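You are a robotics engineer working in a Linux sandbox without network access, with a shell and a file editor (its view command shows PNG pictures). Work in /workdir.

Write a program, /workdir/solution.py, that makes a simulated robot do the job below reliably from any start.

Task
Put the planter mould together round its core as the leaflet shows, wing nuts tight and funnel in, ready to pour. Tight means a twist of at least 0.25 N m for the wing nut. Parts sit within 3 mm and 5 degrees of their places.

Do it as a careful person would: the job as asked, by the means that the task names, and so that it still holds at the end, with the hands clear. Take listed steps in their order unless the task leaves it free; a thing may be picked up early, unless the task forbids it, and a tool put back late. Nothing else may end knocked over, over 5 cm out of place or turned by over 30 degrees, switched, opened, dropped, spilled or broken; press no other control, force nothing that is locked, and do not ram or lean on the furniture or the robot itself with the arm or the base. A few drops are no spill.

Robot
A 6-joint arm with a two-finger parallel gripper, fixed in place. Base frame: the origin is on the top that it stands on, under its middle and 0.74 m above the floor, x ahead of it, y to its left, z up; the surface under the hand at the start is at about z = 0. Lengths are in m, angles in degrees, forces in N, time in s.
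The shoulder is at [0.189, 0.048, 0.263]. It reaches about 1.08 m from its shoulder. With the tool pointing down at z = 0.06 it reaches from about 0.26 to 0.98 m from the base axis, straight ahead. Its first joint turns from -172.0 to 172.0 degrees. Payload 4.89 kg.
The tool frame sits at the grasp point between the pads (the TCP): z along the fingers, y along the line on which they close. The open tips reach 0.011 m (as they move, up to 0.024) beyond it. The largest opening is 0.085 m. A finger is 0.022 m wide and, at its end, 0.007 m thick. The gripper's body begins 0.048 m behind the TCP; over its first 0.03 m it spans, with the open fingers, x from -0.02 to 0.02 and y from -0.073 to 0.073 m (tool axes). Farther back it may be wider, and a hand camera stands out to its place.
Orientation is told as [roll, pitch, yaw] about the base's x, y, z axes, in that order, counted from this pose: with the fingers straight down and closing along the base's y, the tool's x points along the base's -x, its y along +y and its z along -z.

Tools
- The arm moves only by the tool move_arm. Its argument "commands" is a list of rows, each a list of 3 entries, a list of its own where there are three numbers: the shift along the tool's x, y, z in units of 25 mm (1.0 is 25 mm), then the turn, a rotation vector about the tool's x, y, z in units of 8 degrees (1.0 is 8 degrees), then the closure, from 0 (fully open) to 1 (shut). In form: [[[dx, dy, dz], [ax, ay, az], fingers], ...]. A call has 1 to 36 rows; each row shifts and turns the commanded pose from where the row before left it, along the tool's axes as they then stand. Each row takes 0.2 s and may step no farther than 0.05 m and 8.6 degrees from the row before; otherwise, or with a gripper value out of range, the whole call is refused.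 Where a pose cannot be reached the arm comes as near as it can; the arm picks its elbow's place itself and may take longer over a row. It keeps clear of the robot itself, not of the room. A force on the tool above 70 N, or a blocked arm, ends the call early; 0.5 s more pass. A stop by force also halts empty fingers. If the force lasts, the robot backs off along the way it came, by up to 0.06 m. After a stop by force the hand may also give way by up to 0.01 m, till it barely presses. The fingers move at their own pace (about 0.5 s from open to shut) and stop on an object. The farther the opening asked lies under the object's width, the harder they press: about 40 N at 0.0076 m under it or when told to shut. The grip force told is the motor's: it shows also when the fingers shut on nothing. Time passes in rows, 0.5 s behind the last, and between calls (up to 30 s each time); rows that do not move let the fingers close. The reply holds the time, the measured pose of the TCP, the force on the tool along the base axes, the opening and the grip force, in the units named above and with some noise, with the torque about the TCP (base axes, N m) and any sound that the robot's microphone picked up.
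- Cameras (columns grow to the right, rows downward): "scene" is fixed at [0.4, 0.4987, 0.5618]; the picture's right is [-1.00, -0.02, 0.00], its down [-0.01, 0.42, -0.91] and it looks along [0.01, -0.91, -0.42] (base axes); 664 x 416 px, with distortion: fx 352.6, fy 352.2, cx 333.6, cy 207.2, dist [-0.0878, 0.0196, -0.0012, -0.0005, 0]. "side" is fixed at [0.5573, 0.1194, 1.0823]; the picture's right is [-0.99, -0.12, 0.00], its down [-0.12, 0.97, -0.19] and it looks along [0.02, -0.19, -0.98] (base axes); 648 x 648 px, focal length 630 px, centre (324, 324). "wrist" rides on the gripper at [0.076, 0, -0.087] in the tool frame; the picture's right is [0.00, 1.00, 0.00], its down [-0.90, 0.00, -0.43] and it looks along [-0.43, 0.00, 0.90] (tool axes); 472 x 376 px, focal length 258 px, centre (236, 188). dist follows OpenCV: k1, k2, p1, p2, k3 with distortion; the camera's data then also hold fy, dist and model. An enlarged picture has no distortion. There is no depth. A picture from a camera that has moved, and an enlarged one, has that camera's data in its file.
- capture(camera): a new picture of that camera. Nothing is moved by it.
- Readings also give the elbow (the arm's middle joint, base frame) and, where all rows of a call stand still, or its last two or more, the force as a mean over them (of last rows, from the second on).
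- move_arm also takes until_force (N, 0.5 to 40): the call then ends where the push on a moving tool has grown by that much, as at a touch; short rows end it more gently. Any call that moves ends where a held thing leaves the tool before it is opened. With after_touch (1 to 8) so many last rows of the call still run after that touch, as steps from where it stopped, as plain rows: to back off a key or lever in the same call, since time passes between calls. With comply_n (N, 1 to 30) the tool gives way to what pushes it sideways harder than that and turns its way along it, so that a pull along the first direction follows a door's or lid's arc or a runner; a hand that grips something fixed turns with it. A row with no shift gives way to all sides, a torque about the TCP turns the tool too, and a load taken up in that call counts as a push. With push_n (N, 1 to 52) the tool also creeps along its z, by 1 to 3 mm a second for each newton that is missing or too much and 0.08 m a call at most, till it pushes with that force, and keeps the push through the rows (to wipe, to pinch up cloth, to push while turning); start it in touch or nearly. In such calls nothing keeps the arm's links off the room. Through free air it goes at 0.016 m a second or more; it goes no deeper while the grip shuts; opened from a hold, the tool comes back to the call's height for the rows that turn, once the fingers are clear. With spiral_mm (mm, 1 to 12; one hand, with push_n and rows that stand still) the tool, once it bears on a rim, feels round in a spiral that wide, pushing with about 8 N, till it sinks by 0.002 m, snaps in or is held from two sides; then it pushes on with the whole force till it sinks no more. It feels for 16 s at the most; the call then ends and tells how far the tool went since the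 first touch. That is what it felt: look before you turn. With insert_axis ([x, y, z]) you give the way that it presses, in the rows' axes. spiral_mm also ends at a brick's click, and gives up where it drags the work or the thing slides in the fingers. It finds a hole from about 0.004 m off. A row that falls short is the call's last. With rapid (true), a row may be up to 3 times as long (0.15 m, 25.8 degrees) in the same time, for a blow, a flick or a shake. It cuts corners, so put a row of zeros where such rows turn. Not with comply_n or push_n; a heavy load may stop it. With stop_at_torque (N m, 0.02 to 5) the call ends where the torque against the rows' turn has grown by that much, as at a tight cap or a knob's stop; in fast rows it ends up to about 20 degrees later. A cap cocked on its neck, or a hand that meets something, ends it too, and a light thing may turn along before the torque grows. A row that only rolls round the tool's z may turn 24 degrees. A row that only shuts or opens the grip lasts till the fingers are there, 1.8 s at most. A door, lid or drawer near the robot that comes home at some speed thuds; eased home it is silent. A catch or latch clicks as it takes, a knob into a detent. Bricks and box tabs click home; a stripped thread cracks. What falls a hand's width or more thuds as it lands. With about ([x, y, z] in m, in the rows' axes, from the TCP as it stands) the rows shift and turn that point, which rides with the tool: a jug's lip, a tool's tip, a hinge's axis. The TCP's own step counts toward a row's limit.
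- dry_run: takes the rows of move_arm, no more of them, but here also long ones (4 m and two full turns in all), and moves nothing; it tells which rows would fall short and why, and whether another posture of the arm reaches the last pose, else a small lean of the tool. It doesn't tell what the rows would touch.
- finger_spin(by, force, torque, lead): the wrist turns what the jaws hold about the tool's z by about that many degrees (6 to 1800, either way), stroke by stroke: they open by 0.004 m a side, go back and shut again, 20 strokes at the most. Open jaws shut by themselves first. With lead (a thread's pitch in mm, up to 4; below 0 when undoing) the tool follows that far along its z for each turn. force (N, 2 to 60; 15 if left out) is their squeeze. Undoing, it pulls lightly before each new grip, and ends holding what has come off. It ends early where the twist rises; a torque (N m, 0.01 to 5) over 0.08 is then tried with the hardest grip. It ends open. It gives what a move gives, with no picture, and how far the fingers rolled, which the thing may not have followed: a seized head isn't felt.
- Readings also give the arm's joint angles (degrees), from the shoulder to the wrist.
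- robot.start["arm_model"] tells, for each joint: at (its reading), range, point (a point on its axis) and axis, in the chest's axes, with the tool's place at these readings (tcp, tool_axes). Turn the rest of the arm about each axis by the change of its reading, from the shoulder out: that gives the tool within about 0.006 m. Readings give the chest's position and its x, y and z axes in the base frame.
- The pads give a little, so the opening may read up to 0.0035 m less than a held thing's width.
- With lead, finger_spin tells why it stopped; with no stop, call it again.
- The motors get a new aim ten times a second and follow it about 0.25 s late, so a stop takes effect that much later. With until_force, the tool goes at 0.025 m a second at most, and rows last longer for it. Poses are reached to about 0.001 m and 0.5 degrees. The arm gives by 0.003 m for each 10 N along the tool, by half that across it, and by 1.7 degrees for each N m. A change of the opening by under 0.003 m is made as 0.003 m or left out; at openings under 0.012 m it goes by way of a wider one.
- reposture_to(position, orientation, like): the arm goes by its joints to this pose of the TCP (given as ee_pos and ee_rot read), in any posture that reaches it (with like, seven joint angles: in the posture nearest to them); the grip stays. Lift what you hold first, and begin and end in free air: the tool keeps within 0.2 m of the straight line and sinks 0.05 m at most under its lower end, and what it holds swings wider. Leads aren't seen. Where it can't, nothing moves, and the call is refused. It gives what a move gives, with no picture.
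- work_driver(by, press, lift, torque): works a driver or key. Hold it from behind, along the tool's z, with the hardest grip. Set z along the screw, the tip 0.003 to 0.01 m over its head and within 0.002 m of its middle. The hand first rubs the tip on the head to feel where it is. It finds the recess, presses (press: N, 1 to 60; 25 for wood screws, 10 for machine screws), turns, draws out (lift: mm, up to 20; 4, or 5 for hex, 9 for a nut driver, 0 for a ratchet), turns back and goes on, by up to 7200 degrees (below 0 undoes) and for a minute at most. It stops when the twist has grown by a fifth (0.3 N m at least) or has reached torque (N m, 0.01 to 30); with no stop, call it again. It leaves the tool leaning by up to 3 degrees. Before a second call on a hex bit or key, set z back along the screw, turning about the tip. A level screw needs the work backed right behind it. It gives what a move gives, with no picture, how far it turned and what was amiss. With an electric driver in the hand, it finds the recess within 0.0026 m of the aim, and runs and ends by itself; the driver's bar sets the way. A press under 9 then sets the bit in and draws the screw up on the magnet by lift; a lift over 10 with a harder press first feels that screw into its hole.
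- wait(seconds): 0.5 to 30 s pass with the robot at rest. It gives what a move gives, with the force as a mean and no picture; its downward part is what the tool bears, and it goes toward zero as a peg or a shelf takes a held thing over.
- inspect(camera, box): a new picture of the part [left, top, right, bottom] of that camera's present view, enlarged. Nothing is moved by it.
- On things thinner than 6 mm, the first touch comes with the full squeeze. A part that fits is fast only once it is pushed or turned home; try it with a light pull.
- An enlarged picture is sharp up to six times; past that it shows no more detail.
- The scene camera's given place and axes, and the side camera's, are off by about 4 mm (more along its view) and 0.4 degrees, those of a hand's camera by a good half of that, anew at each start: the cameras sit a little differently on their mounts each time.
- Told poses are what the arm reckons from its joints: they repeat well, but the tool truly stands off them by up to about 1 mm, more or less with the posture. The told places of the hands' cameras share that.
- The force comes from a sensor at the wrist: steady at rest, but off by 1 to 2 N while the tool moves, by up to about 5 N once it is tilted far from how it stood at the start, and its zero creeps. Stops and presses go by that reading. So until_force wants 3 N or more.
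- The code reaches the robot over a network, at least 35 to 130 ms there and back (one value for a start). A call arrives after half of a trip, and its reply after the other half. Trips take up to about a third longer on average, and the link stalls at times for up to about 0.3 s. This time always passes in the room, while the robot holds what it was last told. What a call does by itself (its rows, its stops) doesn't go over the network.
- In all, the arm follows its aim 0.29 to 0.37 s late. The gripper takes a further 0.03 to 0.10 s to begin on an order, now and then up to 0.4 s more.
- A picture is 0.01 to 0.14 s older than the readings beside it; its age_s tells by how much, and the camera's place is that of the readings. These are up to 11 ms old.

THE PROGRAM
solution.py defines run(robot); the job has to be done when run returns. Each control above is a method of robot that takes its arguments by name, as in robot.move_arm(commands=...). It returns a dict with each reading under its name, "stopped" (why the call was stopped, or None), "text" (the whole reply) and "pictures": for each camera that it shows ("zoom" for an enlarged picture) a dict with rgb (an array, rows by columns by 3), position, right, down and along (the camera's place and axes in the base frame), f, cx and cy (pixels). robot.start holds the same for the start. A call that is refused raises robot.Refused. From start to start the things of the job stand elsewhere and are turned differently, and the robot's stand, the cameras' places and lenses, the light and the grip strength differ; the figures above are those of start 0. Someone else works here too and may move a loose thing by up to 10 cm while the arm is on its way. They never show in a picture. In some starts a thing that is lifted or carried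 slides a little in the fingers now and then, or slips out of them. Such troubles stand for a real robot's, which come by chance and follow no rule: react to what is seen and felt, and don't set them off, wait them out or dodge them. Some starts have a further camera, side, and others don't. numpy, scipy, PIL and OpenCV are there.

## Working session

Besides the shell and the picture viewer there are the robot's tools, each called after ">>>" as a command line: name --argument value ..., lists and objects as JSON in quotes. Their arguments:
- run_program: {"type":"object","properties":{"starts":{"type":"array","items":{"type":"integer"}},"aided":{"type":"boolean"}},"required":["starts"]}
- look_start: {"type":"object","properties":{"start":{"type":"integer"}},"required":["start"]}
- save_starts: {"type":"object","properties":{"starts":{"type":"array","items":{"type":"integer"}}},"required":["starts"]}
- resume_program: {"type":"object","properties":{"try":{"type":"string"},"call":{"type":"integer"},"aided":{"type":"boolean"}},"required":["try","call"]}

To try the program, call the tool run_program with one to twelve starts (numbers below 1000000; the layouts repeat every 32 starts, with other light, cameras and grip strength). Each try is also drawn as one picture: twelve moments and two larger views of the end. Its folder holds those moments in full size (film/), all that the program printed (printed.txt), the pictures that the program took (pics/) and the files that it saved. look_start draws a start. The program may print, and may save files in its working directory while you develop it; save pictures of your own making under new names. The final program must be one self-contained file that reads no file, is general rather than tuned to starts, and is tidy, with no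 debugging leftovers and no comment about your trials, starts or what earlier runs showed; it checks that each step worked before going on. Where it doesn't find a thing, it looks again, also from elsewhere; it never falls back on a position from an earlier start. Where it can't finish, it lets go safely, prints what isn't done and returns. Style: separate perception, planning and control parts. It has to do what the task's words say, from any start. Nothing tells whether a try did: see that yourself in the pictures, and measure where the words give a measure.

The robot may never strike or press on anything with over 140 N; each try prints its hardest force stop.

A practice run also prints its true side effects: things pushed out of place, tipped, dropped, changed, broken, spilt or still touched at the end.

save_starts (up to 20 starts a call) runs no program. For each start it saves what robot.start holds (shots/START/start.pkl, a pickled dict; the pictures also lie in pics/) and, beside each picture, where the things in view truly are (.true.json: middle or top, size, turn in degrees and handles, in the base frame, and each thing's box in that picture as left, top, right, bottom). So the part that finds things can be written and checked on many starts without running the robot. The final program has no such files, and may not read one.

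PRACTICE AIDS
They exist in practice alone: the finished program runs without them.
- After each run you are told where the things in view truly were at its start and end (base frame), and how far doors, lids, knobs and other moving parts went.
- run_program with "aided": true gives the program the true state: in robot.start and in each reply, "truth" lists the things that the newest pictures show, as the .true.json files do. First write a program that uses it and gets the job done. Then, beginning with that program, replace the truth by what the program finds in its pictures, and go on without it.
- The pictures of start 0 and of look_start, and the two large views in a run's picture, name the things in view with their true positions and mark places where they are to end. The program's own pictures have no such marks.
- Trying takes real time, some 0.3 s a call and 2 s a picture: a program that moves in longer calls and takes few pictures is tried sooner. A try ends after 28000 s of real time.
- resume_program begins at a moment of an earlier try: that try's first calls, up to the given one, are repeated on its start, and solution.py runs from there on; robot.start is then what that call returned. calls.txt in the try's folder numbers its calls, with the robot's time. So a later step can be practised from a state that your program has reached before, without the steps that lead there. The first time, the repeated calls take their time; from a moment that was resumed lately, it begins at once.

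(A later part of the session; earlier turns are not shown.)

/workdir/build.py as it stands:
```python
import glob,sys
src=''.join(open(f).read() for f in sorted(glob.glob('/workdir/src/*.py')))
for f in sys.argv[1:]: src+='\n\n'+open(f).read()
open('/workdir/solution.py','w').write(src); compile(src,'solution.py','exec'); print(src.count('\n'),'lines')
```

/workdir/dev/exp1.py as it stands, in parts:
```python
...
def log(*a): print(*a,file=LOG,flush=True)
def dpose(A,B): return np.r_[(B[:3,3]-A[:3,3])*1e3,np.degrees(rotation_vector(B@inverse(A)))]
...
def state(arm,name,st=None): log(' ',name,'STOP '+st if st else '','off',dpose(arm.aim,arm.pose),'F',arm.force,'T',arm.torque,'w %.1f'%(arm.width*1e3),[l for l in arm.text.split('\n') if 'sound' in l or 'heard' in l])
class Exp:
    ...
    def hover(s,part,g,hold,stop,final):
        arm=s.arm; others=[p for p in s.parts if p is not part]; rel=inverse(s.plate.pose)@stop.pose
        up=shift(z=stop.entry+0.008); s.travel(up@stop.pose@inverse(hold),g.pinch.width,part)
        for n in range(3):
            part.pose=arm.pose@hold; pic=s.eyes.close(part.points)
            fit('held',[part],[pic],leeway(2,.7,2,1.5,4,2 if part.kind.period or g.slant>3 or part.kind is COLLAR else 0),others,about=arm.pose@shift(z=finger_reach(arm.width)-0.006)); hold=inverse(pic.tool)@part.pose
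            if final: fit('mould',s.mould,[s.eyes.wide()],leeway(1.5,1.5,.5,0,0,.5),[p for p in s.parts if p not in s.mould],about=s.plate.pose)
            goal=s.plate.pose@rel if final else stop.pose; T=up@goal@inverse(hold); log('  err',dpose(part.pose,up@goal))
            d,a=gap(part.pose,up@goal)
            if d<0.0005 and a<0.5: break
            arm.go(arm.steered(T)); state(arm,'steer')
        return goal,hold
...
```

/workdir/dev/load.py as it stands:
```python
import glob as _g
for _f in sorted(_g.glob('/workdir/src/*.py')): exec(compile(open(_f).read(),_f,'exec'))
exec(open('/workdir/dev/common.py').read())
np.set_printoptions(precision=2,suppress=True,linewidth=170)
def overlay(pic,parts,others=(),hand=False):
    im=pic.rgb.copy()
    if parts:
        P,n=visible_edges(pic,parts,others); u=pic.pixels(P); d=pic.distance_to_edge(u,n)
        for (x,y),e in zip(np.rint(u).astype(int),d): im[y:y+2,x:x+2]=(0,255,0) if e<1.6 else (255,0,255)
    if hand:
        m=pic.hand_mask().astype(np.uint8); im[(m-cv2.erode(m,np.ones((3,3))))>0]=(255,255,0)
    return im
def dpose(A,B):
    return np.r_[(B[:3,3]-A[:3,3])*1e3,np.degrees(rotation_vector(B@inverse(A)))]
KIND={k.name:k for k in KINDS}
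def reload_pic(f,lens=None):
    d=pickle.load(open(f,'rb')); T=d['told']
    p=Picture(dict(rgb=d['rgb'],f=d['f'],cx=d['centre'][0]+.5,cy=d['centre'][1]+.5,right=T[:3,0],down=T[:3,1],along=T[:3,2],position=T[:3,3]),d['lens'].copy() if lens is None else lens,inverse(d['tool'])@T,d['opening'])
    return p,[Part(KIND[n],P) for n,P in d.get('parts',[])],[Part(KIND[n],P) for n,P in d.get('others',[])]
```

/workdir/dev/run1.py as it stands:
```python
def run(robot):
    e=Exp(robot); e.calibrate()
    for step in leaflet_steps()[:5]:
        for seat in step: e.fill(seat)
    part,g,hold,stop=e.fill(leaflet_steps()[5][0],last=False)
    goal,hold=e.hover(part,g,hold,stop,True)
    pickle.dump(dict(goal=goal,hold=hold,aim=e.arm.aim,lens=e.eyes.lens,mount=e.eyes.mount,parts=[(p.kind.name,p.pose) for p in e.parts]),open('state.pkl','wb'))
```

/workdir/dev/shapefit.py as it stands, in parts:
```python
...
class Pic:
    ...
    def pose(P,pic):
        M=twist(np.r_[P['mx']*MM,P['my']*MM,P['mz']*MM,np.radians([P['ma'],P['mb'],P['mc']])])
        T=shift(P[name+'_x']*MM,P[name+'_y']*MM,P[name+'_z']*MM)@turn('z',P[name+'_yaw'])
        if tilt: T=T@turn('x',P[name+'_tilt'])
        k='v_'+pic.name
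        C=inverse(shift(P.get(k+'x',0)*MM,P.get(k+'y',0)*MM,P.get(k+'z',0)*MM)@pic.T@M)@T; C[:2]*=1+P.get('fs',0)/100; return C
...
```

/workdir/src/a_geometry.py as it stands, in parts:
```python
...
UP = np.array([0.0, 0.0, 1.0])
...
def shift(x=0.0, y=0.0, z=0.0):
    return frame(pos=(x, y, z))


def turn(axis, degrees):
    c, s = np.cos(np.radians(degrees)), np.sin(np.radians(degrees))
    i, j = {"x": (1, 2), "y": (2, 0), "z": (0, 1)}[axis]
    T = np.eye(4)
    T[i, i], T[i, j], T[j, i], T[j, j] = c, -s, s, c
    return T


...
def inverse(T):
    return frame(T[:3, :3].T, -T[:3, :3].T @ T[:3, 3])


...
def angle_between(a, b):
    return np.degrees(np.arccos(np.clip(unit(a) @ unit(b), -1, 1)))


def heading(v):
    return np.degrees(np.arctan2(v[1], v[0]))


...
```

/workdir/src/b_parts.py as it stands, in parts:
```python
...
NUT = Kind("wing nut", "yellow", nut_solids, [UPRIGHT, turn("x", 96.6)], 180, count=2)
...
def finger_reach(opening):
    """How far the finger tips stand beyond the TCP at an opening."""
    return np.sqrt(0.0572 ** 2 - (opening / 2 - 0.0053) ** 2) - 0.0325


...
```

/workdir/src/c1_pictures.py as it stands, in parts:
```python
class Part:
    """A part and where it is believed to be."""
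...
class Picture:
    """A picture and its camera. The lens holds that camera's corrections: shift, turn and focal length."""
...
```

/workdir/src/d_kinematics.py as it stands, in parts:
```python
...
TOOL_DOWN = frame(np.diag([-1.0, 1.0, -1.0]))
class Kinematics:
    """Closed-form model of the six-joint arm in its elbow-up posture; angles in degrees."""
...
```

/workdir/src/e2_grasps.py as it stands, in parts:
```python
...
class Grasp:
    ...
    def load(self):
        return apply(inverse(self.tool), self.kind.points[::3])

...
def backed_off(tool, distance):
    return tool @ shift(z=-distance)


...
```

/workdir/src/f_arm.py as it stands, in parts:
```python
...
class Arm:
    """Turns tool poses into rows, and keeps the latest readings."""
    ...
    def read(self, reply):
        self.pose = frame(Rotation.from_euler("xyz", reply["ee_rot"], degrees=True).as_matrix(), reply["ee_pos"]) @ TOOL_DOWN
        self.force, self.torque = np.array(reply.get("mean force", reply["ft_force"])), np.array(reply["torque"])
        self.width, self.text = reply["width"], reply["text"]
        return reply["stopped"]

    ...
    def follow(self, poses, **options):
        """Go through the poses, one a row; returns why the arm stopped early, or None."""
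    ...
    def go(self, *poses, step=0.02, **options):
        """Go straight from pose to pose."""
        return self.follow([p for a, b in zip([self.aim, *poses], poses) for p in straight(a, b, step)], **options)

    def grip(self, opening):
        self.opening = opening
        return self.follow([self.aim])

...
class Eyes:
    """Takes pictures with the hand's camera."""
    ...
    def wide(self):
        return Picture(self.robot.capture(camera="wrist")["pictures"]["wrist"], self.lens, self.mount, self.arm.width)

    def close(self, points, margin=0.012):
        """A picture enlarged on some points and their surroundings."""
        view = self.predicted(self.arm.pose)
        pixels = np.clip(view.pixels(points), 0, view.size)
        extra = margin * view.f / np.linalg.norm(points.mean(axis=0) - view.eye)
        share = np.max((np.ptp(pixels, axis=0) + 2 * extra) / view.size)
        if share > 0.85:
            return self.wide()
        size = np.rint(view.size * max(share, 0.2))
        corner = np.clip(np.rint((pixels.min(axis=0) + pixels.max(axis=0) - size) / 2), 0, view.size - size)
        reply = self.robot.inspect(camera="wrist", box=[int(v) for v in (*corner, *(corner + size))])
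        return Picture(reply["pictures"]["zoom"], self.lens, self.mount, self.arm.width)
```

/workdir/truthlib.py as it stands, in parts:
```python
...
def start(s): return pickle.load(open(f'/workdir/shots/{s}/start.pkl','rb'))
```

```bash
cd /workdir && python3 - <<'E'
p='src/f_arm.py'; s=open(p).read()
s=s.replace('''        return Picture(self.robot.capture(camera="wrist")["pictures"]["wrist"], self.lens, self.mount, self.arm.width)
''','''        return self._picture(self.robot.capture(camera="wrist")["pictures"]["wrist"])
''')
s=s.replace('''        return Picture(reply["pictures"]["zoom"], self.lens, self.mount, self.arm.width)
''','''        return self._picture(reply["pictures"]["zoom"])

    def _picture(self, data):
        picture = Picture(data, self.lens, self.mount, self.arm.width)
        self.arm.pose = picture.tool
        return picture
''')
open(p,'w').write(s)
p='dev/exp1.py'; s=open(p).read()
s=s.replace("part.pose=arm.pose@hold; pic=s.eyes.close(part.points)","part.pose=arm.pose@hold; a=arm.pose; pic=s.eyes.close(part.points); log('  creep',dpose(a,arm.pose)); part.pose=arm.pose@hold")
open(p,'w').write(s)
E
python3 build.py dev/truthworld.py dev/exp1.py dev/run1.py
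```

```text
1194 lines
```

>>> run_program --starts '[0]' --aided true

```text
start 0: the program ran to its end; ended at 369 s after 248 calls; force stops 0; side effects: pm nut0 is still touched; picture: runs/012_start0/film.png
truly, at the start (base frame, m): clamping plate middle [0.614, -0.204, 0.066], turned 82.0 degrees; foot piece middle [0.791, -0.193, 0.017], turned -179.0 degrees; core middle [0.866, -0.092, 0.03], turned -7.0 degrees; side piece middle [0.342, -0.252, 0.033], turned 16.0 degrees; side piece middle [0.211, -0.025, 0.033], turned 162.0 degrees; side piece middle [0.448, -0.378, 0.033], turned 126.0 degrees; side piece middle [0.426, 0.017, 0.033], turned 2.0 degrees; collar middle [0.789, -0.344, 0.017], turned -177.0 degrees; clamp bar middle [0.218, -0.342, 0.007], turned 57.0 degrees; sprue funnel middle [0.911, -0.227, 0.024], turned 151.0 degrees; wing nut middle [0.484, -0.116, 0.008], turned -96.0 degrees; wing nut middle [0.429, -0.289, 0.008], turned -22.0 degrees; leaflet middle [0.554, -0.532, 0.133], turned -178.0 degrees; plaster planter middle [0.13, -0.55, 0.026], turned 180.0 degrees
truly, at the end (base frame, m): clamping plate middle [0.614, -0.204, 0.066], turned 82.0 degrees; foot piece middle [0.613, -0.204, 0.034], turned 172.0 degrees; core middle [0.613, -0.204, 0.069], turned -36.0 degrees; side piece middle [0.594, -0.178, 0.058], turned 82.0 degrees; side piece middle [0.587, -0.223, 0.058], turned 172.0 degrees; side piece middle [0.633, -0.23, 0.058], turned -98.0 degrees; side piece middle [0.639, -0.185, 0.058], turned -8.0 degrees; collar middle [0.613, -0.204, 0.09], turned -156.0 degrees; clamp bar middle [0.613, -0.204, 0.115], turned 82.0 degrees; sprue funnel middle [0.911, -0.227, 0.024],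 turned 151.0 degrees; wing nut middle [0.603, -0.282, 0.152], turned 125.0 degrees; wing nut middle [0.429, -0.289, 0.008], turned -22.0 degrees; leaflet middle [0.554, -0.532, 0.133], turned -178.0 degrees; funnel rest middle [0.885, -0.31, 0.012], turned 180.0 degrees
```

View /workdir/runs/012_start0/film.png

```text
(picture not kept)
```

```bash
cd /workdir && grep -v "doubt" runs/012_start0/log.txt | grep -E "^[a-z]|creep|off seat|short|shut|miss" | cut -c1-150 | tail -75; tail -3 runs/012_start0/calls.txt | cut -c1-200
```

```text
  miss [ 0.04 -1.4   0.06 -0.18  0.16  0.33]
  shut  off [-0.15  0.43 -0.29  0.09 -0.05 -0.15] F [-0.84  0.18  0.73] T [-0.03 -0.12 -0.01] w 18.9 []
  creep [ 0.81 -1.27 -0.04  0.03  0.08  0.13]
  creep [ 0.63 -1.52 -0.22  0.02  0.09 -0.03]
  short [-0.75  1.68 -0.2  -0.07  0.04 -0.06] dF [-0.8  0.1  3.5]
  off seat [ 0.09  0.5   0.12 -0.07  0.05 -0.11]
side piece slant 30 final False
  miss [-0.02 -0.27  0.25 -0.02 -0.11  0.21]
  shut  off [-0.4   0.61 -0.46  0.2  -0.03 -0.14] F [-0.63 -1.54  0.22] T [ 0.19 -0.1  -0.15] w 19.1 []
  creep [-0.31 -0.23  0.31 -0.01 -0.08  0.03]
  creep [-0.27 -0.16 -0.    0.04 -0.1  -0.03]
  creep [-0.61 -0.02  0.06  0.08 -0.07  0.01]
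  short [-0.45 -0.43 -1.22 -0.14  0.16 -0.13] dF [0.5 0.1 0.7]
  off seat [-0.55 -0.29 -0.85 -0.03 -0.04  0.  ]
side piece slant 0 final True
  miss [-1.52 -1.49  0.68  0.19 -0.16  0.16]
  shut  off [-1.06  1.51  0.3   0.2   0.2   0.17] F [-0.97 -0.67  0.35] T [ 0.12 -0.12  0.02] w 18.9 []
  creep [ 0.23 -0.31  0.13 -0.06 -0.02  0.02]
  creep [ 0.41 -0.3  -0.04  0.    0.06  0.01]
  creep [ 0.47 -0.16  0.04 -0.06 -0.01 -0.01]
  short [-0.13  0.96 -0.44  0.37 -0.13 -0.22] dF [-0.1  0.7  2.6]
  off seat [-0.13  0.57 -0.6  -0.09 -0.03 -0.26]
side piece slant 0 final True
  miss [-0.41 -0.46  0.11 -0.12 -0.24  0.05]
  shut  off [-0.15  1.06 -0.19  0.31  0.05 -0.  ] F [-0.77 -0.39  0.27] T [ 0.06 -0.09 -0.01] w 18.9 []
  creep [-0.77 -0.12 -0.12  0.   -0.04 -0.03]
  creep [-0.58 -0.02  0.26  0.06  0.02 -0.02]
  creep [-0.6  -0.05 -0.06 -0.03 -0.01 -0.04]
  short [ 1.68  0.23 -1.01 -0.26 -0.26  0.06] dF [0.4 0.4 2.6]
  off seat [ 0.7   0.15 -1.02 -0.   -0.05  0.09]
side piece slant 0 final True
  miss [-0.03 -0.89  1.37  0.01  0.14  0.07]
  shut  off [-0.06  1.02  0.93  0.    0.    0.12] F [-0.54 -0.12  0.95] T [ 0.  -0.1  0. ] w 18.9 []
  creep [-0.73 -1.44  0.02  0.08  0.05 -0.03]
  creep [-1.03 -1.29  0.23  0.08  0.05 -0.06]
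  creep [-0.69 -1.21  0.05  0.14 -0.   -0.04]
  short [-0.24  0.88 -0.91 -0.18  0.02 -0.23] dF [ 0.3 -0.3  1.4]
  off seat [-0.84 -0.25 -0.26  0.38  0.2  -0.12]
collar slant 0 final True
  miss [-0.49 -1.15 -0.71  0.29 -0.09 -0.04]
  shut  off [-0.26  1.08 -0.93  0.16  0.16 -0.  ] F [-0.69 -0.42 -0.13] T [-0.01 -0.06  0.01] w 6.1 []
  creep [-0.76 -0.31 -0.42  0.08 -0.01 -0.06]
  creep [-0.8  -0.25 -0.24  0.01 -0.04 -0.03]
  short [ 0.66 -0.13 -0.31  0.15  0.06  0.07] dF [-0.3  0.4  3.4]
  off seat [-0.11 -0.53 -0.04  0.06  0.1   0.07]
clamp bar slant 0 final True
  miss [ 0.36 -0.64 -0.88 -0.06 -0.2  -0.08]
  shut  off [-0.46  0.68 -1.59  0.25 -0.16 -0.02] F [-0.6  -0.54  0.42] T [-0.27  0.06 -0.03] w 34.0 []
  creep [ 0.82 -1.07  0.15  0.05 -0.02 -0.02]
  creep [ 0.51 -1.12 -0.02 -0.01  0.13 -0.02]
  creep [ 0.63 -0.7  -0.04  0.    0.12 -0.01]
  short [-0.48  1.12  0.43 -0.17  0.02  0.1 ] dF [1.4 0.8 4.7]
  off seat [-0.34  0.4   0.61 -0.07  0.6   0.17]
wing nut slant 97 final False
  miss [-1.3  -1.77 -0.08  0.42  0.03  0.37]
  shut  off [-0.56  1.53 -0.24  0.4  -0.04  0.11] F [-0.73 -0.44  0.2 ] T [ 0.06 -0.12  0.  ] w 42.0 []
  creep [ 0.3  -0.14  0.21 -0.02  0.1  -0.05]
  creep [ 0.77 -0.42 -0.4  -0.08  0.08 -0.02]
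  creep [ 0.7  -0.34 -0.42 -0.01  0.05 -0.02]
  short [-0.27 -0.07 -1.3  -0.18  0.05  0.19] dF [-0.4  0.2  0.5]
  off seat [ 1.88  0.6  -1.72  0.07  0.15  1.05]
wing nut slant 43 final False
  miss [ 0.66 -1.35  1.76 -0.07  0.26 -0.33]
  shut  off [-1.04  1.66  0.01  0.21 -0.15  0.11] F [ 0.27  0.2  -0.54] T [-0.06  0.12  0.  ] w 41.6 []
  creep [-0.93 -0.9  -0.18  0.17  0.03 -0.04]
  creep [-0.91 -0.8  -0.13  0.11  0.1   0.  ]
  creep [-1.41 -0.86  0.01  0.08  0.03 -0.  ]
  short [-0.37  0.02 -0.87  0.04 -0.21  0.17] dF [0.8 0.  0.6]
  off seat [-2.24 -1.43 -1.61 -0.33 -0.46  8.28]
wing nut slant 0 final True
  miss [-0.16 -2.41  0.23  0.06  0.32  0.39]
  shut  off [-0.94  1.71 -0.24  0.25 -0.16  0.4 ] F [-0.87 -0.57  0.15] T [ 0.07 -0.15  0.  ] w 41.6 []
  creep [-0.54 -0.04  0.08  0.   -0.11 -0.06]
  creep [-0.74 -0.38 -0.1   0.01  0.   -0.03]
  creep [-0.67  0.09 -0.24  0.01 -0.05 -0.04]
246 367.2 s inspect
247 367.5 s capture
248 368.8 s move_arm
```

```bash
cd /workdir && ls runs/012_start0 | grep -v "^o[0-9]" ; head -5 runs/012_start0/calls.txt; ls runs/012_start0/pics | head -5; cat runs/012_start0/pics/$(ls runs/012_start0/pics | grep json | sed -n 5p) | head -c 900; cat > /tmp/a.py <<'E'
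exec(open('dev/load.py').read())
import re
L=open('runs/012_start0/log.txt').read().split('\n')
K=Kinematics(start(0))
for i,l in enumerate(L):
    if 'creep' in l:
        v=np.array(l.split('[')[1].split(']')[0].split(),float); n=int(L[i+1].split()[1]); p,_,_=reload_pic(glob.glob('runs/012_start0/o%03d_*.pkl'%n)[0])
        print(n,v[:3],'tool',p.tool[:3,:3].T@v[:3],'pos',p.tool[:3,3]*100,'yaw %.0f'%heading(p.tool[:3,1]),'tilt %.0f'%angle_between(p.tool[:3,2],-UP))
E
python3 /tmp/a.py
```

```text
calls.txt
film
film.png
log.txt
pics
printed.txt
solution.py
state.pkl
1 0.1 s capture
2 6.0 s move_arm
3 6.1 s inspect
4 11.2 s move_arm
5 11.3 s inspect
000_scene.json
000_scene.png
000_side.json
000_side.png
000_wrist.json
{"position": [0.689, -0.116, 0.2754], "right": [0.7639, -0.6453, -0.0005], "down": [-0.581, -0.688, 0.4348], "along": [-0.281, -0.3319, -0.9005], "f": 325.3, "cx": 247.4, "cy": 198.1, "age_s": 0.03}6 [ 0.87 -0.29 -0.14] tool [-0.51  0.76  0.14] pos [ 61.41 -20.46   6.  ] yaw 15 tilt 0
8 [ 0.96 -0.51 -0.32] tool [-0.75  0.79  0.32] pos [ 61.44 -20.46   6.1 ] yaw 16 tilt 0
10 [ 0.49 -0.29 -0.11] tool [-0.41  0.4   0.11] pos [ 61.41 -20.43   6.  ] yaw 15 tilt 0
15 [ 0.76 -0.84 -0.14] tool [-0.49  1.02  0.14] pos [ 61.32 -20.49  12.31] yaw -22 tilt 0
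17 [ 0.9  -0.86  0.06] tool [-0.46  1.16 -0.06] pos [ 61.42 -20.58  12.45] yaw -22 tilt 0
19 [ 0.56 -1.07 -0.09] tool [-0.78  0.92  0.09] pos [ 61.53 -20.57  12.37] yaw -22 tilt 0
24 [ 0.81 -1.27 -0.04] tool [-0.14  1.5   0.04] pos [ 59.4  -17.93  18.48] yaw -52 tilt 0
26 [ 0.63 -1.52 -0.22] tool [-0.44  1.59  0.22] pos [ 59.5  -17.93  18.65] yaw -52 tilt 0
31 [-0.31 -0.23  0.31] tool [ 0.48 -0.09 -0.08] pos [60.16  4.66  7.95] yaw 113 tilt 30
32 [-0.27 -0.16 -0.  ] tool [ 0.27 -0.04  0.16] pos [60.23  4.66  8.  ] yaw 113 tilt 30
33 [-0.61 -0.02  0.06] tool [0.53 0.21 0.23] pos [60.3   4.57  8.02] yaw 112 tilt 30
37 [ 0.23 -0.31  0.13] tool [-0.39 -0.01 -0.13] pos [ 58.88 -22.08  18.56] yaw 38 tilt 0
39 [ 0.41 -0.3  -0.04] tool [-0.48  0.15  0.03] pos [ 58.9  -22.27  19.05] yaw 36 tilt 1
41 [ 0.47 -0.16  0.04] tool [-0.4   0.29 -0.05] pos [ 58.81 -22.28  19.1 ] yaw 36 tilt 1
46 [-0.77 -0.12 -0.12] tool [0.68 0.38 0.12] pos [ 63.06 -22.99  18.55] yaw 128 tilt 0
48 [-0.58 -0.02  0.26] tool [ 0.48  0.33 -0.26] pos [ 63.29 -22.86  18.76] yaw 127 tilt 1
50 [-0.6  -0.05 -0.06] tool [0.51 0.32 0.06] pos [ 63.29 -22.98  18.69] yaw 127 tilt 1
55 [-0.73 -1.44  0.02] tool [ 0.69  1.46 -0.02] pos [ 63.97 -18.37  18.82] yaw -142 tilt 0
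57 [-1.03 -1.29  0.23] tool [ 0.4   1.6  -0.24] pos [ 63.87 -18.57  19.04] yaw -143 tilt 1
59 [-0.69 -1.21  0.05] tool [ 0.54  1.28 -0.06] pos [ 63.95 -18.54  19.01] yaw -143 tilt 1
64 [-0.76 -0.31 -0.42] tool [0.79 0.22 0.42] pos [ 63.96 -23.78  15.13] yaw 128 tilt 0
66 [-0.8  -0.25 -0.24] tool [0.78 0.3  0.24] pos [ 63.95 -23.93  15.16] yaw 128 tilt 0
71 [ 0.82 -1.07  0.15] tool [-0.96  0.94 -0.16] pos [ 61.29 -20.29  16.36] yaw -7 tilt 1
73 [ 0.51 -1.12 -0.02] tool [-1.04  0.65  0.01] pos [ 61.41 -20.57  16.4 ] yaw -8 tilt 0
75 [ 0.63 -0.7  -0.04] tool [-0.61  0.72  0.03] pos [ 61.41 -20.55  16.52] yaw -8 tilt 1
80 [ 0.3  -0.14  0.21] tool [-0.27  0.19 -0.21] pos [43.88  4.59  3.31] yaw 31 tilt 1
81 [ 0.77 -0.42 -0.4 ] tool [-0.75  0.45  0.4 ] pos [43.91  4.38  3.17] yaw 30 tilt 0
82 [ 0.7  -0.34 -0.42] tool [-0.65  0.44  0.41] pos [43.89  4.49  3.13] yaw 30 tilt 1
86 [-0.93 -0.9  -0.18] tool [ 1.03  0.36 -0.72] pos [42.9   2.53  3.35] yaw 150 tilt 43
87 [-0.91 -0.8  -0.13] tool [ 0.94  0.38 -0.67] pos [42.92  2.38  3.51] yaw 150 tilt 42
88 [-1.41 -0.86  0.01] tool [ 1.1   0.74 -0.98] pos [42.89  2.37  3.4 ] yaw 148 tilt 42
92 [-0.54 -0.04  0.08] tool [ 0.51  0.17 -0.08] pos [ 60.16 -28.04  16.73] yaw 113 tilt 1
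94 [-0.74 -0.38 -0.1 ] tool [ 0.83 -0.07  0.1 ] pos [ 60.22 -28.34  16.96] yaw 112 tilt 0
96 [-0.67  0.09 -0.24] tool [0.59 0.34 0.23] pos [ 60.19 -28.31  16.94] yaw 113 tilt 1
```

```bash
cd /workdir && cat > /tmp/a.py <<'E'
exec(open('dev/load.py').read())
class R: pass
for s in list(range(0,32,2)):
    st=start(s); r=R(); r.start=st; a=Arm(r); d=st['pictures']['wrist']; p=Picture(d,np.zeros(7)); M=inverse(a.pose)@p.told
    K=Kinematics(st); q=np.array(st['joint angles'])[[0,1,3,4,5,6]]
    print(s,M[:3,3]*1e3,M[:3,2].round(4)*100,M[:3,0].round(4)*100,d['f'],d['rgb'].shape,d['cx'],d['cy'],'tcp-ee',(np.array(st['arm_model']['tcp'])+st['chest position']-st['ee_pos'])*1e3, np.array(st['chest position'])*1e3)
E
python3 /tmp/a.py
```

```text
0 [ 75.6   -0.92 -86.4 ] [-42.91   0.19  90.33] [  0.19 100.    -0.12] 257.8 (376, 472, 3) 236.0 188.0 tcp-ee [ 0.5  0.1 -0.1] [  0.2   0.1 263. ]
2 [ 76.65   0.   -86.83] [-42.95  -0.14  90.31] [  0.01 100.     0.16] 257.8 (376, 472, 3) 236.0 188.0 tcp-ee [0.  0.1 0.1] [  0.   0. 263.]
4 [ 75.6   -0.95 -86.7 ] [-43.02  -0.15  90.27] [ -0.08 100.     0.13] 257.8 (376, 472, 3) 236.0 188.0 tcp-ee [0.2 0.  0. ] [  0.1   0.1 262.9]
6 [ 75.5   0.6 -86.6] [-43.1   -0.02  90.24] [  0.1  100.     0.07] 257.8 (376, 472, 3) 236.0 188.0 tcp-ee [ 0.2 -0.2  0.3] [  0.2  -0.1 263.1]
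8 [ 75.9   -1.12 -86.7 ] [-43.19  -0.08  90.19] [ -0.06 100.     0.07] 257.8 (376, 472, 3) 236.0 188.0 tcp-ee [ 0.   0.  -0.1] [ -0.2   0.  262.8]
10 [ 76.6   0.1 -86.7] [-43.05   0.11  90.26] [ -0.03 100.    -0.14] 257.8 (376, 472, 3) 236.0 188.0 tcp-ee [0.2 0.1 0.2] [  0.1   0.  263. ]
12 [ 74.65   0.4  -86.37] [-43.22  -0.04  90.18] [ -0.13 100.    -0.01] 257.8 (376, 472, 3) 236.0 188.0 tcp-ee [ 0.1 -0.2  0. ] [ -0.1  -0.1 263. ]
14 [ 76.1   0.8 -86.4] [-43.14  -0.2   90.21] [ -0.18 100.     0.14] 257.8 (376, 472, 3) 236.0 188.0 tcp-ee [0.  0.1 0.3] [  0.    0.  263.2]
16 [ 75.1  -0.7 -86.5] [-43.12  -0.04  90.22] [ -0.   100.     0.04] 257.8 (376, 472, 3) 236.0 188.0 tcp-ee [ 0.1 -0.5  0.1] [ -2.5   0.2 263.1]
18 [ 76.6  -0.1 -86.5] [-43.07  -0.01  90.25] [ -0.02 100.     0.  ] 257.8 (376, 472, 3) 236.0 188.0 tcp-ee [-0.2  0.1  0. ] [ -0.1   0.1 263.1]
20 [ 75.2   -1.23 -86.5 ] [-42.84   0.03  90.36] [ -0.06 100.    -0.06] 257.8 (376, 472, 3) 236.0 188.0 tcp-ee [0. 0. 0.] [ -0.   -0.  263.1]
22 [ 76.3   0.8 -86.6] [-43.09  -0.01  90.24] [ -0.13 100.    -0.05] 257.8 (376, 472, 3) 236.0 188.0 tcp-ee [0.  0.  0.1] [  0.1   0.  262.9]
24 [ 76.7   0.7 -86.6] [-43.03   0.27  90.27] [  0.14 100.    -0.23] 257.8 (376, 472, 3) 236.0 188.0 tcp-ee [ 0.1 -0.1  0.3] [  0.   -0.  263.2]
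26 [ 74.7   0.2 -86.5] [-43.03   0.05  90.27] [ -0.02 100.    -0.06] 257.8 (376, 472, 3) 236.0 188.0 tcp-ee [0.2 0.  0. ] [  0.1   0.  263. ]
28 [ 76.9   -0.07 -86.5 ] [-43.17   0.09  90.2 ] [  0.07 100.    -0.07] 257.8 (376, 472, 3) 236.0 188.0 tcp-ee [0.3 0.  0. ] [  0.1   0.1 263. ]
30 [ 76.45   0.73 -86.06] [-43.02  -0.05  90.27] [  0.01 100.     0.06] 257.8 (376, 472, 3) 236.0 188.0 tcp-ee [ 0.3  0.2 -0.3] [  0.2   0.1 262.9]
```

```bash
cd /workdir
cat > dev/mk_nut.py <<'E'
import pickle,sys,numpy as np
st=pickle.load(open('/workdir/runs/012_start0/state.pkl','rb'))
open('/workdir/dev/_state.py','w').write('import pickle\nSTATE=pickle.loads(%r)\n'%pickle.dumps(st))
E
python3 dev/mk_nut.py; cat > dev/run2.py <<'E'
def run(robot):
    arm=Arm(robot); arm.aim=STATE['aim']; arm.opening=0.0; goal,hold=STATE['goal'],STATE['hold']
    log(list(robot.start.keys())); log(robot.start['joint angles'], hold)
    def st(n,s=None):
        log(n,'z %.1f'%((arm.pose@hold)[2,3]*1e3),'off',dpose(arm.aim,arm.pose),'F',arm.force,'T',arm.torque,'w %.1f'%(arm.width*1e3),'STOP '+s if s else '')
    s=arm.go(shift(z=-0.014)@arm.aim,step=0.001,until_force=4); st('touch',s); log(arm.text)
    for k in range(5):
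        s=arm.follow([arm.aim@turn('z',15*i) for i in range(1,4)],push_n=4,stop_at_torque=0.15); st('turn',s); arm.aim=shift(z=arm.pose[2,3]-arm.aim[2,3])@arm.aim
        if k==0: log(arm.text)
    log(arm.text)
    s=arm.go(shift(z=0.002)@arm.aim,step=0.001,until_force=4); st('pull',s)
E
python3 build.py dev/truthworld.py dev/exp1.py dev/_state.py dev/run2.py
```

```text
1202 lines
```

>>> resume_program --try "012_start0" --call 248 --aided true

```text
start 0: the program ran to its end; ended at 381 s after 7 calls; force stops 0; side effects: pm nut0 is still touched; picture: runs/013_start0/film.png
truly, at the start (base frame, m): clamping plate middle [0.614, -0.204, 0.066], turned 82.0 degrees; foot piece middle [0.791, -0.193, 0.017], turned -179.0 degrees; core middle [0.866, -0.092, 0.03], turned -7.0 degrees; side piece middle [0.342, -0.252, 0.033], turned 16.0 degrees; side piece middle [0.211, -0.025, 0.033], turned 162.0 degrees; side piece middle [0.448, -0.378, 0.033], turned 126.0 degrees; side piece middle [0.426, 0.017, 0.033], turned 2.0 degrees; collar middle [0.789, -0.344, 0.017], turned -177.0 degrees; clamp bar middle [0.218, -0.342, 0.007], turned 57.0 degrees; sprue funnel middle [0.911, -0.227, 0.024], turned 151.0 degrees; wing nut middle [0.484, -0.116, 0.008], turned -96.0 degrees; wing nut middle [0.429, -0.289, 0.008], turned -22.0 degrees; leaflet middle [0.554, -0.532, 0.133], turned -178.0 degrees; plaster planter middle [0.13, -0.55, 0.026], turned 180.0 degrees
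truly, at the end (base frame, m): clamping plate middle [0.614, -0.204, 0.066], turned 82.0 degrees; foot piece middle [0.613, -0.204, 0.034], turned 172.0 degrees; core middle [0.613, -0.204, 0.069], turned -37.0 degrees; side piece middle [0.593, -0.178, 0.058], turned 82.0 degrees; side piece middle [0.587, -0.223, 0.058], turned 172.0 degrees; side piece middle [0.633, -0.23, 0.058], turned -98.0 degrees; side piece middle [0.639, -0.185, 0.058], turned -8.0 degrees; collar middle [0.613, -0.204, 0.09], turned -157.0 degrees; clamp bar middle [0.613, -0.204, 0.115], turned 82.0 degrees; sprue funnel middle [0.911, -0.227, 0.024], turned 151.0 degrees; wing nut middle [0.603, -0.283, 0.14], turned -97.0 degrees; wing nut middle [0.429, -0.289, 0.008], turned -22.0 degrees; leaflet middle [0.554, -0.532, 0.133], turned -178.0 degrees; funnel rest middle [0.885, -0.31, 0.012], turned 180.0 degrees
```

```bash
cd /workdir && cat runs/013_start0/log.txt | cut -c1-260
```

```text
['stopped', 'text', 'time_s', 'ee_pos', 'ee_rot', 'ft_force', 'torque', 'width', 'grip_force', 'joint angles', 'elbow', "joints allow a turn about the tool's z of", 'chest position', 'chest axes', 'truth', 'pictures', 'arm_model']
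[-40.5, 25.3, 0.0, 101.8, 127.4, 89.1, -63.1] [[-0.    1.   -0.01  0.  ]
 [ 1.    0.    0.   -0.  ]
 [ 0.   -0.01 -1.    0.03]
 [ 0.    0.    0.    1.  ]]
touch z 128.3 off [0. 0. 0. 0. 0. 0.] F [ 0.3 -3.8 -3. ] T [ 0.   -0.01  0.01] w 41.6 STOP stopped in row 15: the force on the tool changed by as much as was asked; the commanded pose now lies on the row's line, as far along as the tool got
time_s: 372.4
ee_pos: [0.6026, -0.2829, 0.1578]
ee_rot: [0.1, -0.9, 22.6]
ft_force: [0.3, -3.8, -3.0]
torque: [0.0, -0.01, 0.01]
width: 0.0416
grip_force: 39.0
joint angles: [-40.5, 26.4, 0.0, 102.2, 128.9, 89.2, -63.1]
elbow: [0.2081, -0.1169, 0.644]
joints allow a turn about the tool's z of: [230.0, -110.0]
chest position: [0.0002, 0.0001, 0.263]
chest axes: [[1.0, 0.0, 0.0], [0.0, 1.0, 0.0], [0.0, 0.0, 1.0]]
stopped in row 15: the force on the tool changed by as much as was asked; the commanded pose now lies on the row's line, as far along as the tool got
turn z 128.0 off [ 0.    0.1  -0.2  -0.52  0.07  0.4 ] F [-2.7 -2.   6.3] T [-0.23 -0.07  0.04] w 41.6 
time_s: 373.8
ee_pos: [0.6026, -0.2828, 0.1576]
ee_rot: [0.2, -0.7, -22.0]
ft_force: [-2.7, -2.0, 6.3]
torque: [-0.23, -0.07, 0.04]
width: 0.0416
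grip_force: 38.6
joint angles: [-40.3, 26.3, 0.0, 102.4, 129.3, 89.6, -18.4]
elbow: [0.2081, -0.1169, 0.644]
joints allow a turn about the tool's z of: [190.0, -150.0]
chest position: [0.0002, 0.0001, 0.263]
chest axes: [[1.0, 0.0, 0.0001], [0.0, 1.0, -0.0001], [-0.0001, 0.0001, 1.0]]
turn z 127.7 off [ 0.1  0.2 -0.3 -0.3  0.2  0.4] F [-1.  -3.4  1.3] T [-0.06  0.    0.04] w 41.6 
turn z 127.5 off [ 0.5   0.   -0.2  -0.3   0.08  0.4 ] F [-1.5 -3.6  3.8] T [-0.01 -0.02  0.05] w 41.6 
turn z 127.3 off [ 0.5   0.   -0.2  -0.41 -0.06  0.39] F [-1.2 -3.3  1.4] T [-0.17 -0.08  0.04] w 41.6 
turn z 127.1 off [ 0.3  -0.1  -0.3  -0.47 -0.06  0.4 ] F [-2.4 -2.7  3.8] T [-0.15 -0.12  0.03] w 41.6 
time_s: 379.4
ee_pos: [0.6029, -0.283, 0.1566]
ee_rot: [-0.3, 0.8, 158.0]
ft_force: [-2.4, -2.7, 3.8]
torque: [-0.15, -0.12, 0.03]
width: 0.0416
grip_force: 38.7
joint angles: [-40.4, 26.4, 0.0, 102.5, 129.5, 89.5, 161.6]
elbow: [0.2088, -0.117, 0.644]
joints allow a turn about the tool's z of: [10.0, -330.0]
chest position: [0.0002, 0.0001, 0.263]
chest axes: [[1.0, 0.0, 0.0001], [0.0, 1.0, 0.0], [-0.0001, 0.0, 1.0]]
pull z 127.1 off [ 0.2  -0.1  -2.   -0.37 -0.1   0.3 ] F [-1.  -4.  -0.4] T [-0.2  -0.17 -0.02] w 41.6 
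```

```bash
cd /workdir && cat > dev/run2.py <<'E'
def run(robot):
    arm=Arm(robot); arm.opening=0.0; goal,hold=STATE['goal'],STATE['hold']
    def st(n,s=None):
        log(n,'z %.1f'%((arm.pose@hold)[2,3]*1e3),'yaw %.0f'%heading(arm.pose[:3,1]),'off',dpose(arm.aim,arm.pose),'F',arm.force,'T',arm.torque,'w %.1f'%(arm.width*1e3),'STOP '+s[:70] if s else '',[l for l in arm.text.split('\n')[12:] if 'chest' not in l and 'stopped in' not in l])
    s=arm.go(shift(z=0.001)@arm.aim,step=0.001); arm.read(robot.wait(seconds=0.5))
    arm.aim=STATE['aim']
    arm.aim=shift(0,0,0)@arm.pose@shift(z=-0.003)
    for k in range(14):
        arm.grip(0.056); 
        if k==0: arm.go(arm.aim@shift(z=0.003))
        st('open')
        s=arm.follow([arm.aim@turn('z',-22.5*i) for i in range(1,9)]); st('back',s)
        arm.grip(0); st('shut')
        s=arm.follow([arm.aim@turn('z',10*i)@shift(z=0.00075*i/18) for i in range(1,19)],stop_at_torque=0.1); st('turn',s)
        if s: break
    for k in range(8):
        s=arm.follow([arm.aim@turn('z',2*i) for i in range(1,3)]+[arm.aim@turn('z',4)]*2); st('tight',s)
        if abs(arm.torque[2])>0.5: break
    arm.grip(0.056); st('open'); arm.go(backed_off(arm.aim,0.06))
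E
python3 build.py dev/truthworld.py dev/exp1.py dev/_state.py dev/run2.py; tail -3 runs/013_start0/calls.txt
```

```text
1210 lines
253 378.0 s move_arm
254 379.4 s move_arm
255 380.8 s move_arm
```

```bash
cd /workdir && python3 - <<'E'
p='dev/run2.py'; L=open(p).read().split('\n')
L=[l for l in L if not any(k in l for k in ("robot.wait","STATE['aim']","shift(0,0,0)","if k==0"))]
open(p,'w').write('\n'.join(L))
E
python3 build.py dev/truthworld.py dev/exp1.py dev/_state.py dev/run2.py
```

```text
1206 lines
```

>>> resume_program --try "013_start0" --call 254 --aided true

```text
start 0: the program ran to its end; ended at 431 s after 22 calls; force stops 0; side effects: none; picture: runs/014_start0/film.png
truly, at the start (base frame, m): clamping plate middle [0.614, -0.204, 0.066], turned 82.0 degrees; foot piece middle [0.791, -0.193, 0.017], turned -179.0 degrees; core middle [0.866, -0.092, 0.03], turned -7.0 degrees; side piece middle [0.342, -0.252, 0.033], turned 16.0 degrees; side piece middle [0.211, -0.025, 0.033], turned 162.0 degrees; side piece middle [0.448, -0.378, 0.033], turned 126.0 degrees; side piece middle [0.426, 0.017, 0.033], turned 2.0 degrees; collar middle [0.789, -0.344, 0.017], turned -177.0 degrees; clamp bar middle [0.218, -0.342, 0.007], turned 57.0 degrees; sprue funnel middle [0.911, -0.227, 0.024], turned 151.0 degrees; wing nut middle [0.484, -0.116, 0.008], turned -96.0 degrees; wing nut middle [0.429, -0.289, 0.008], turned -22.0 degrees; leaflet middle [0.554, -0.532, 0.133], turned -178.0 degrees; plaster planter middle [0.13, -0.55, 0.026], turned 180.0 degrees
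truly, at the end (base frame, m): clamping plate middle [0.613, -0.204, 0.066], turned 82.0 degrees; foot piece middle [0.613, -0.204, 0.034], turned 172.0 degrees; core middle [0.612, -0.204, 0.069], turned -37.0 degrees; side piece middle [0.593, -0.178, 0.058], turned 82.0 degrees; side piece middle [0.586, -0.223, 0.058], turned 172.0 degrees; side piece middle [0.632, -0.23, 0.058], turned -98.0 degrees; side piece middle [0.639, -0.185, 0.058], turned -8.0 degrees; collar middle [0.613, -0.204, 0.09], turned -157.0 degrees; clamp bar middle [0.613, -0.204, 0.115], turned 82.0 degrees; sprue funnel middle [0.911, -0.227, 0.024], turned 151.0 degrees; wing nut middle [0.602, -0.283, 0.138], turned 129.0 degrees; wing nut middle [0.429, -0.289, 0.008], turned -22.0 degrees; leaflet middle [0.554, -0.532, 0.133], turned -178.0 degrees; funnel rest middle [0.885, -0.31, 0.012], turned 180.0 degrees
```

```bash
cd /workdir && cat runs/014_start0/log.txt | grep -v "^back" | cut -c1-230
```

```text
open z 126.7 yaw -112 off [-0.1  0.  -0.1  0.   0.   0. ] F [-1.15 -0.4   0.03] T [ 0.   -0.18 -0.01] w 56.1  []
shut z 125.4 yaw 68 off [-0.4   0.1  -1.3   0.52  0.22 -0.2 ] F [-0.63 -3.52 -0.67] T [ 0.11 -0.09  0.  ] w 41.2  []
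turn z 125.1 yaw -112 off [ 0.29 -0.4  -0.95 -0.09  0.04 -0.3 ] F [-0.2 -4.5 -0.5] T [-0.22  0.04  0.04] w 41.2  []
open z 125.0 yaw -112 off [ 0.29 -0.4  -1.05 -0.19  0.08 -0.4 ] F [-0.29 -0.56 -0.37] T [ 0.01 -0.02  0.  ] w 56.5  []
shut z 125.5 yaw 68 off [-0.01 -0.2  -0.45  0.3   0.2  -0.3 ] F [-1.01 -2.77 -0.99] T [-0.17 -0.12  0.01] w 41.2  []
turn z 125.0 yaw -112 off [-0.42  0.3  -0.3  -0.02  0.22 -0.1 ] F [-0.8 -3.7 -0.3] T [-0.23 -0.09  0.04] w 40.7  []
open z 125.0 yaw -112 off [-0.32  0.9  -0.3   0.43  0.26 -0.2 ] F [-0.51 -1.19 -0.38] T [ 0.08 -0.05 -0.01] w 56.5  []
shut z 125.6 yaw 68 off [-0.62  0.    0.4   0.34  0.3  -0.3 ] F [-2.77 -2.74 -0.17] T [ 0.04 -0.07 -0.04] w 40.7  []
turn z 125.5 yaw -85 off [0. 0. 0. 0. 0. 0.] F [-1.1 -1.4 -0.4] T [-0.02 -0.17  0.01] w 16.4 STOP stopped in row 16: the held thing left the tool; the commanded pose is []
tight z 125.5 yaw -89 off [ 0.   -0.1   0.   -0.06 -0.02  0.4 ] F [-0.4  -1.22 -0.83] T [ 0.1  -0.04  0.04] w 16.4  []
tight z 125.5 yaw -93 off [-0.1  -0.2   0.   -0.12 -0.04  0.3 ] F [-1.13 -0.85 -0.35] T [ 0.09 -0.15  0.03] w 16.4  []
tight z 125.5 yaw -97 off [-0.1  -0.3   0.   -0.19 -0.06  0.2 ] F [-0.49 -0.98 -0.26] T [ 0.1  -0.04  0.03] w 16.4  []
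tight z 125.5 yaw -101 off [-0.1  -0.5   0.    0.06 -0.03  0.2 ] F [-0.59 -0.22 -0.04] T [-0.14 -0.07  0.02] w 16.4  []
tight z 125.5 yaw -105 off [-0.1  -0.5   0.   -0.13 -0.13  0.4 ] F [-1.04 -0.4  -0.83] T [-0.03 -0.1   0.03] w 16.4  []
tight z 125.5 yaw -109 off [-0.1  -0.5   0.   -0.2  -0.14  0.2 ] F [-0.53 -3.16 -0.25] T [-0.01 -0.07  0.04] w 16.4  []
tight z 125.6 yaw -113 off [-0.4  -0.7   0.1  -0.27 -0.15 -0.  ] F [-0.91 -3.47 -0.28] T [ 0.01 -0.06  0.03] w 16.4  []
tight z 125.6 yaw -117 off [-0.4  -0.8   0.1  -0.34 -0.16  0.1 ] F [-0.6  -3.2  -0.45] T [-0.01 -0.01  0.03] w 16.4  []
open z 125.5 yaw -117 off [-0.4  -0.3   0.   -0.25 -0.2   0.1 ] F [-0.46 -1.11 -0.55] T [ 0.07 -0.05 -0.01] w 55.6  []
```

```bash
cd /workdir && cat > dev/run2.py <<'E'
def run(robot):
    arm=Arm(robot); arm.opening=0.0; goal,hold=STATE['goal'],STATE['hold']
    def st(n,s=None):
        log(n,'z %.1f'%(arm.pose[2,3]*1e3),'yaw %.0f'%heading(arm.pose[:3,1]),'off',dpose(arm.aim,arm.pose),'F',arm.force,'T',arm.torque,'w %.1f'%(arm.width*1e3),'STOP '+s[:70] if s else '',[l for l in arm.text.split('\n')[12:] if 'chest' not in l and 'stopped in' not in l])
    axis=(arm.pose@hold)[:3,3]; eyes=Eyes(robot,arm)
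    def at(yaw): return shift(axis[0],axis[1],0.1214+0.004+finger_reach(0.018))@turn('z',yaw-90)@TOOL_DOWN
    yaw=heading(arm.pose[:3,1]); arm.grip(0.056); arm.go(at(yaw)); yaw+=270
    arm.follow([at(yaw-270+22.5*i) for i in range(1,13)])
    for k in range(14):
        arm.grip(0); st('shut')
        s=arm.follow([at(yaw-12*i) for i in range(1,16)],stop_at_torque=0.1); st('turn',s)
        if s: break
        arm.grip(0.054)
        s=arm.follow([at(yaw-180+22.5*i) for i in range(1,9)])
    for k in range(8):
        if abs(arm.torque[2])>0.5: break
        s=arm.follow([arm.aim@turn('z',2*i) for i in range(1,3)]+[arm.aim@turn('z',4)]*2); st('tight',s)
    eyes.close(Part(NUT,arm.pose@hold).points)
    arm.grip(0.056); st('open'); arm.go(backed_off(arm.aim,0.06))
E
python3 build.py dev/truthworld.py dev/exp1.py dev/_state.py dev/run2.py
```

```text
1210 lines
```

>>> resume_program --try "013_start0" --call 254 --aided true

```text
start 0: the program ran to its end; ended at 521 s after 56 calls; force stops 0; side effects: none; picture: runs/015_start0/film.png
truly, at the start (base frame, m): clamping plate middle [0.614, -0.204, 0.066], turned 82.0 degrees; foot piece middle [0.791, -0.193, 0.017], turned -179.0 degrees; core middle [0.866, -0.092, 0.03], turned -7.0 degrees; side piece middle [0.342, -0.252, 0.033], turned 16.0 degrees; side piece middle [0.211, -0.025, 0.033], turned 162.0 degrees; side piece middle [0.448, -0.378, 0.033], turned 126.0 degrees; side piece middle [0.426, 0.017, 0.033], turned 2.0 degrees; collar middle [0.789, -0.344, 0.017], turned -177.0 degrees; clamp bar middle [0.218, -0.342, 0.007], turned 57.0 degrees; sprue funnel middle [0.911, -0.227, 0.024], turned 151.0 degrees; wing nut middle [0.484, -0.116, 0.008], turned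 -96.0 degrees; wing nut middle [0.429, -0.289, 0.008], turned -22.0 degrees; leaflet middle [0.554, -0.532, 0.133], turned -178.0 degrees; plaster planter middle [0.13, -0.55, 0.026], turned 180.0 degrees
truly, at the end (base frame, m): clamping plate middle [0.613, -0.204, 0.066], turned 82.0 degrees; foot piece middle [0.613, -0.204, 0.034], turned 172.0 degrees; core middle [0.613, -0.204, 0.069], turned -37.0 degrees; side piece middle [0.593, -0.177, 0.058], turned 82.0 degrees; side piece middle [0.586, -0.223, 0.058], turned 172.0 degrees; side piece middle [0.633, -0.23, 0.058], turned -98.0 degrees; side piece middle [0.639, -0.184, 0.058], turned -8.0 degrees; collar middle [0.613, -0.204, 0.09], turned -157.0 degrees; clamp bar middle [0.613, -0.203, 0.115], turned 82.0 degrees; sprue funnel middle [0.911, -0.227, 0.024], turned 151.0 degrees; wing nut middle [0.602, -0.283, 0.133], turned 107.0 degrees; wing nut middle [0.429, -0.289, 0.008], turned -22.0 degrees; leaflet middle [0.554, -0.532, 0.133], turned -178.0 degrees; funnel rest middle [0.885, -0.31, 0.012], turned 180.0 degrees
```

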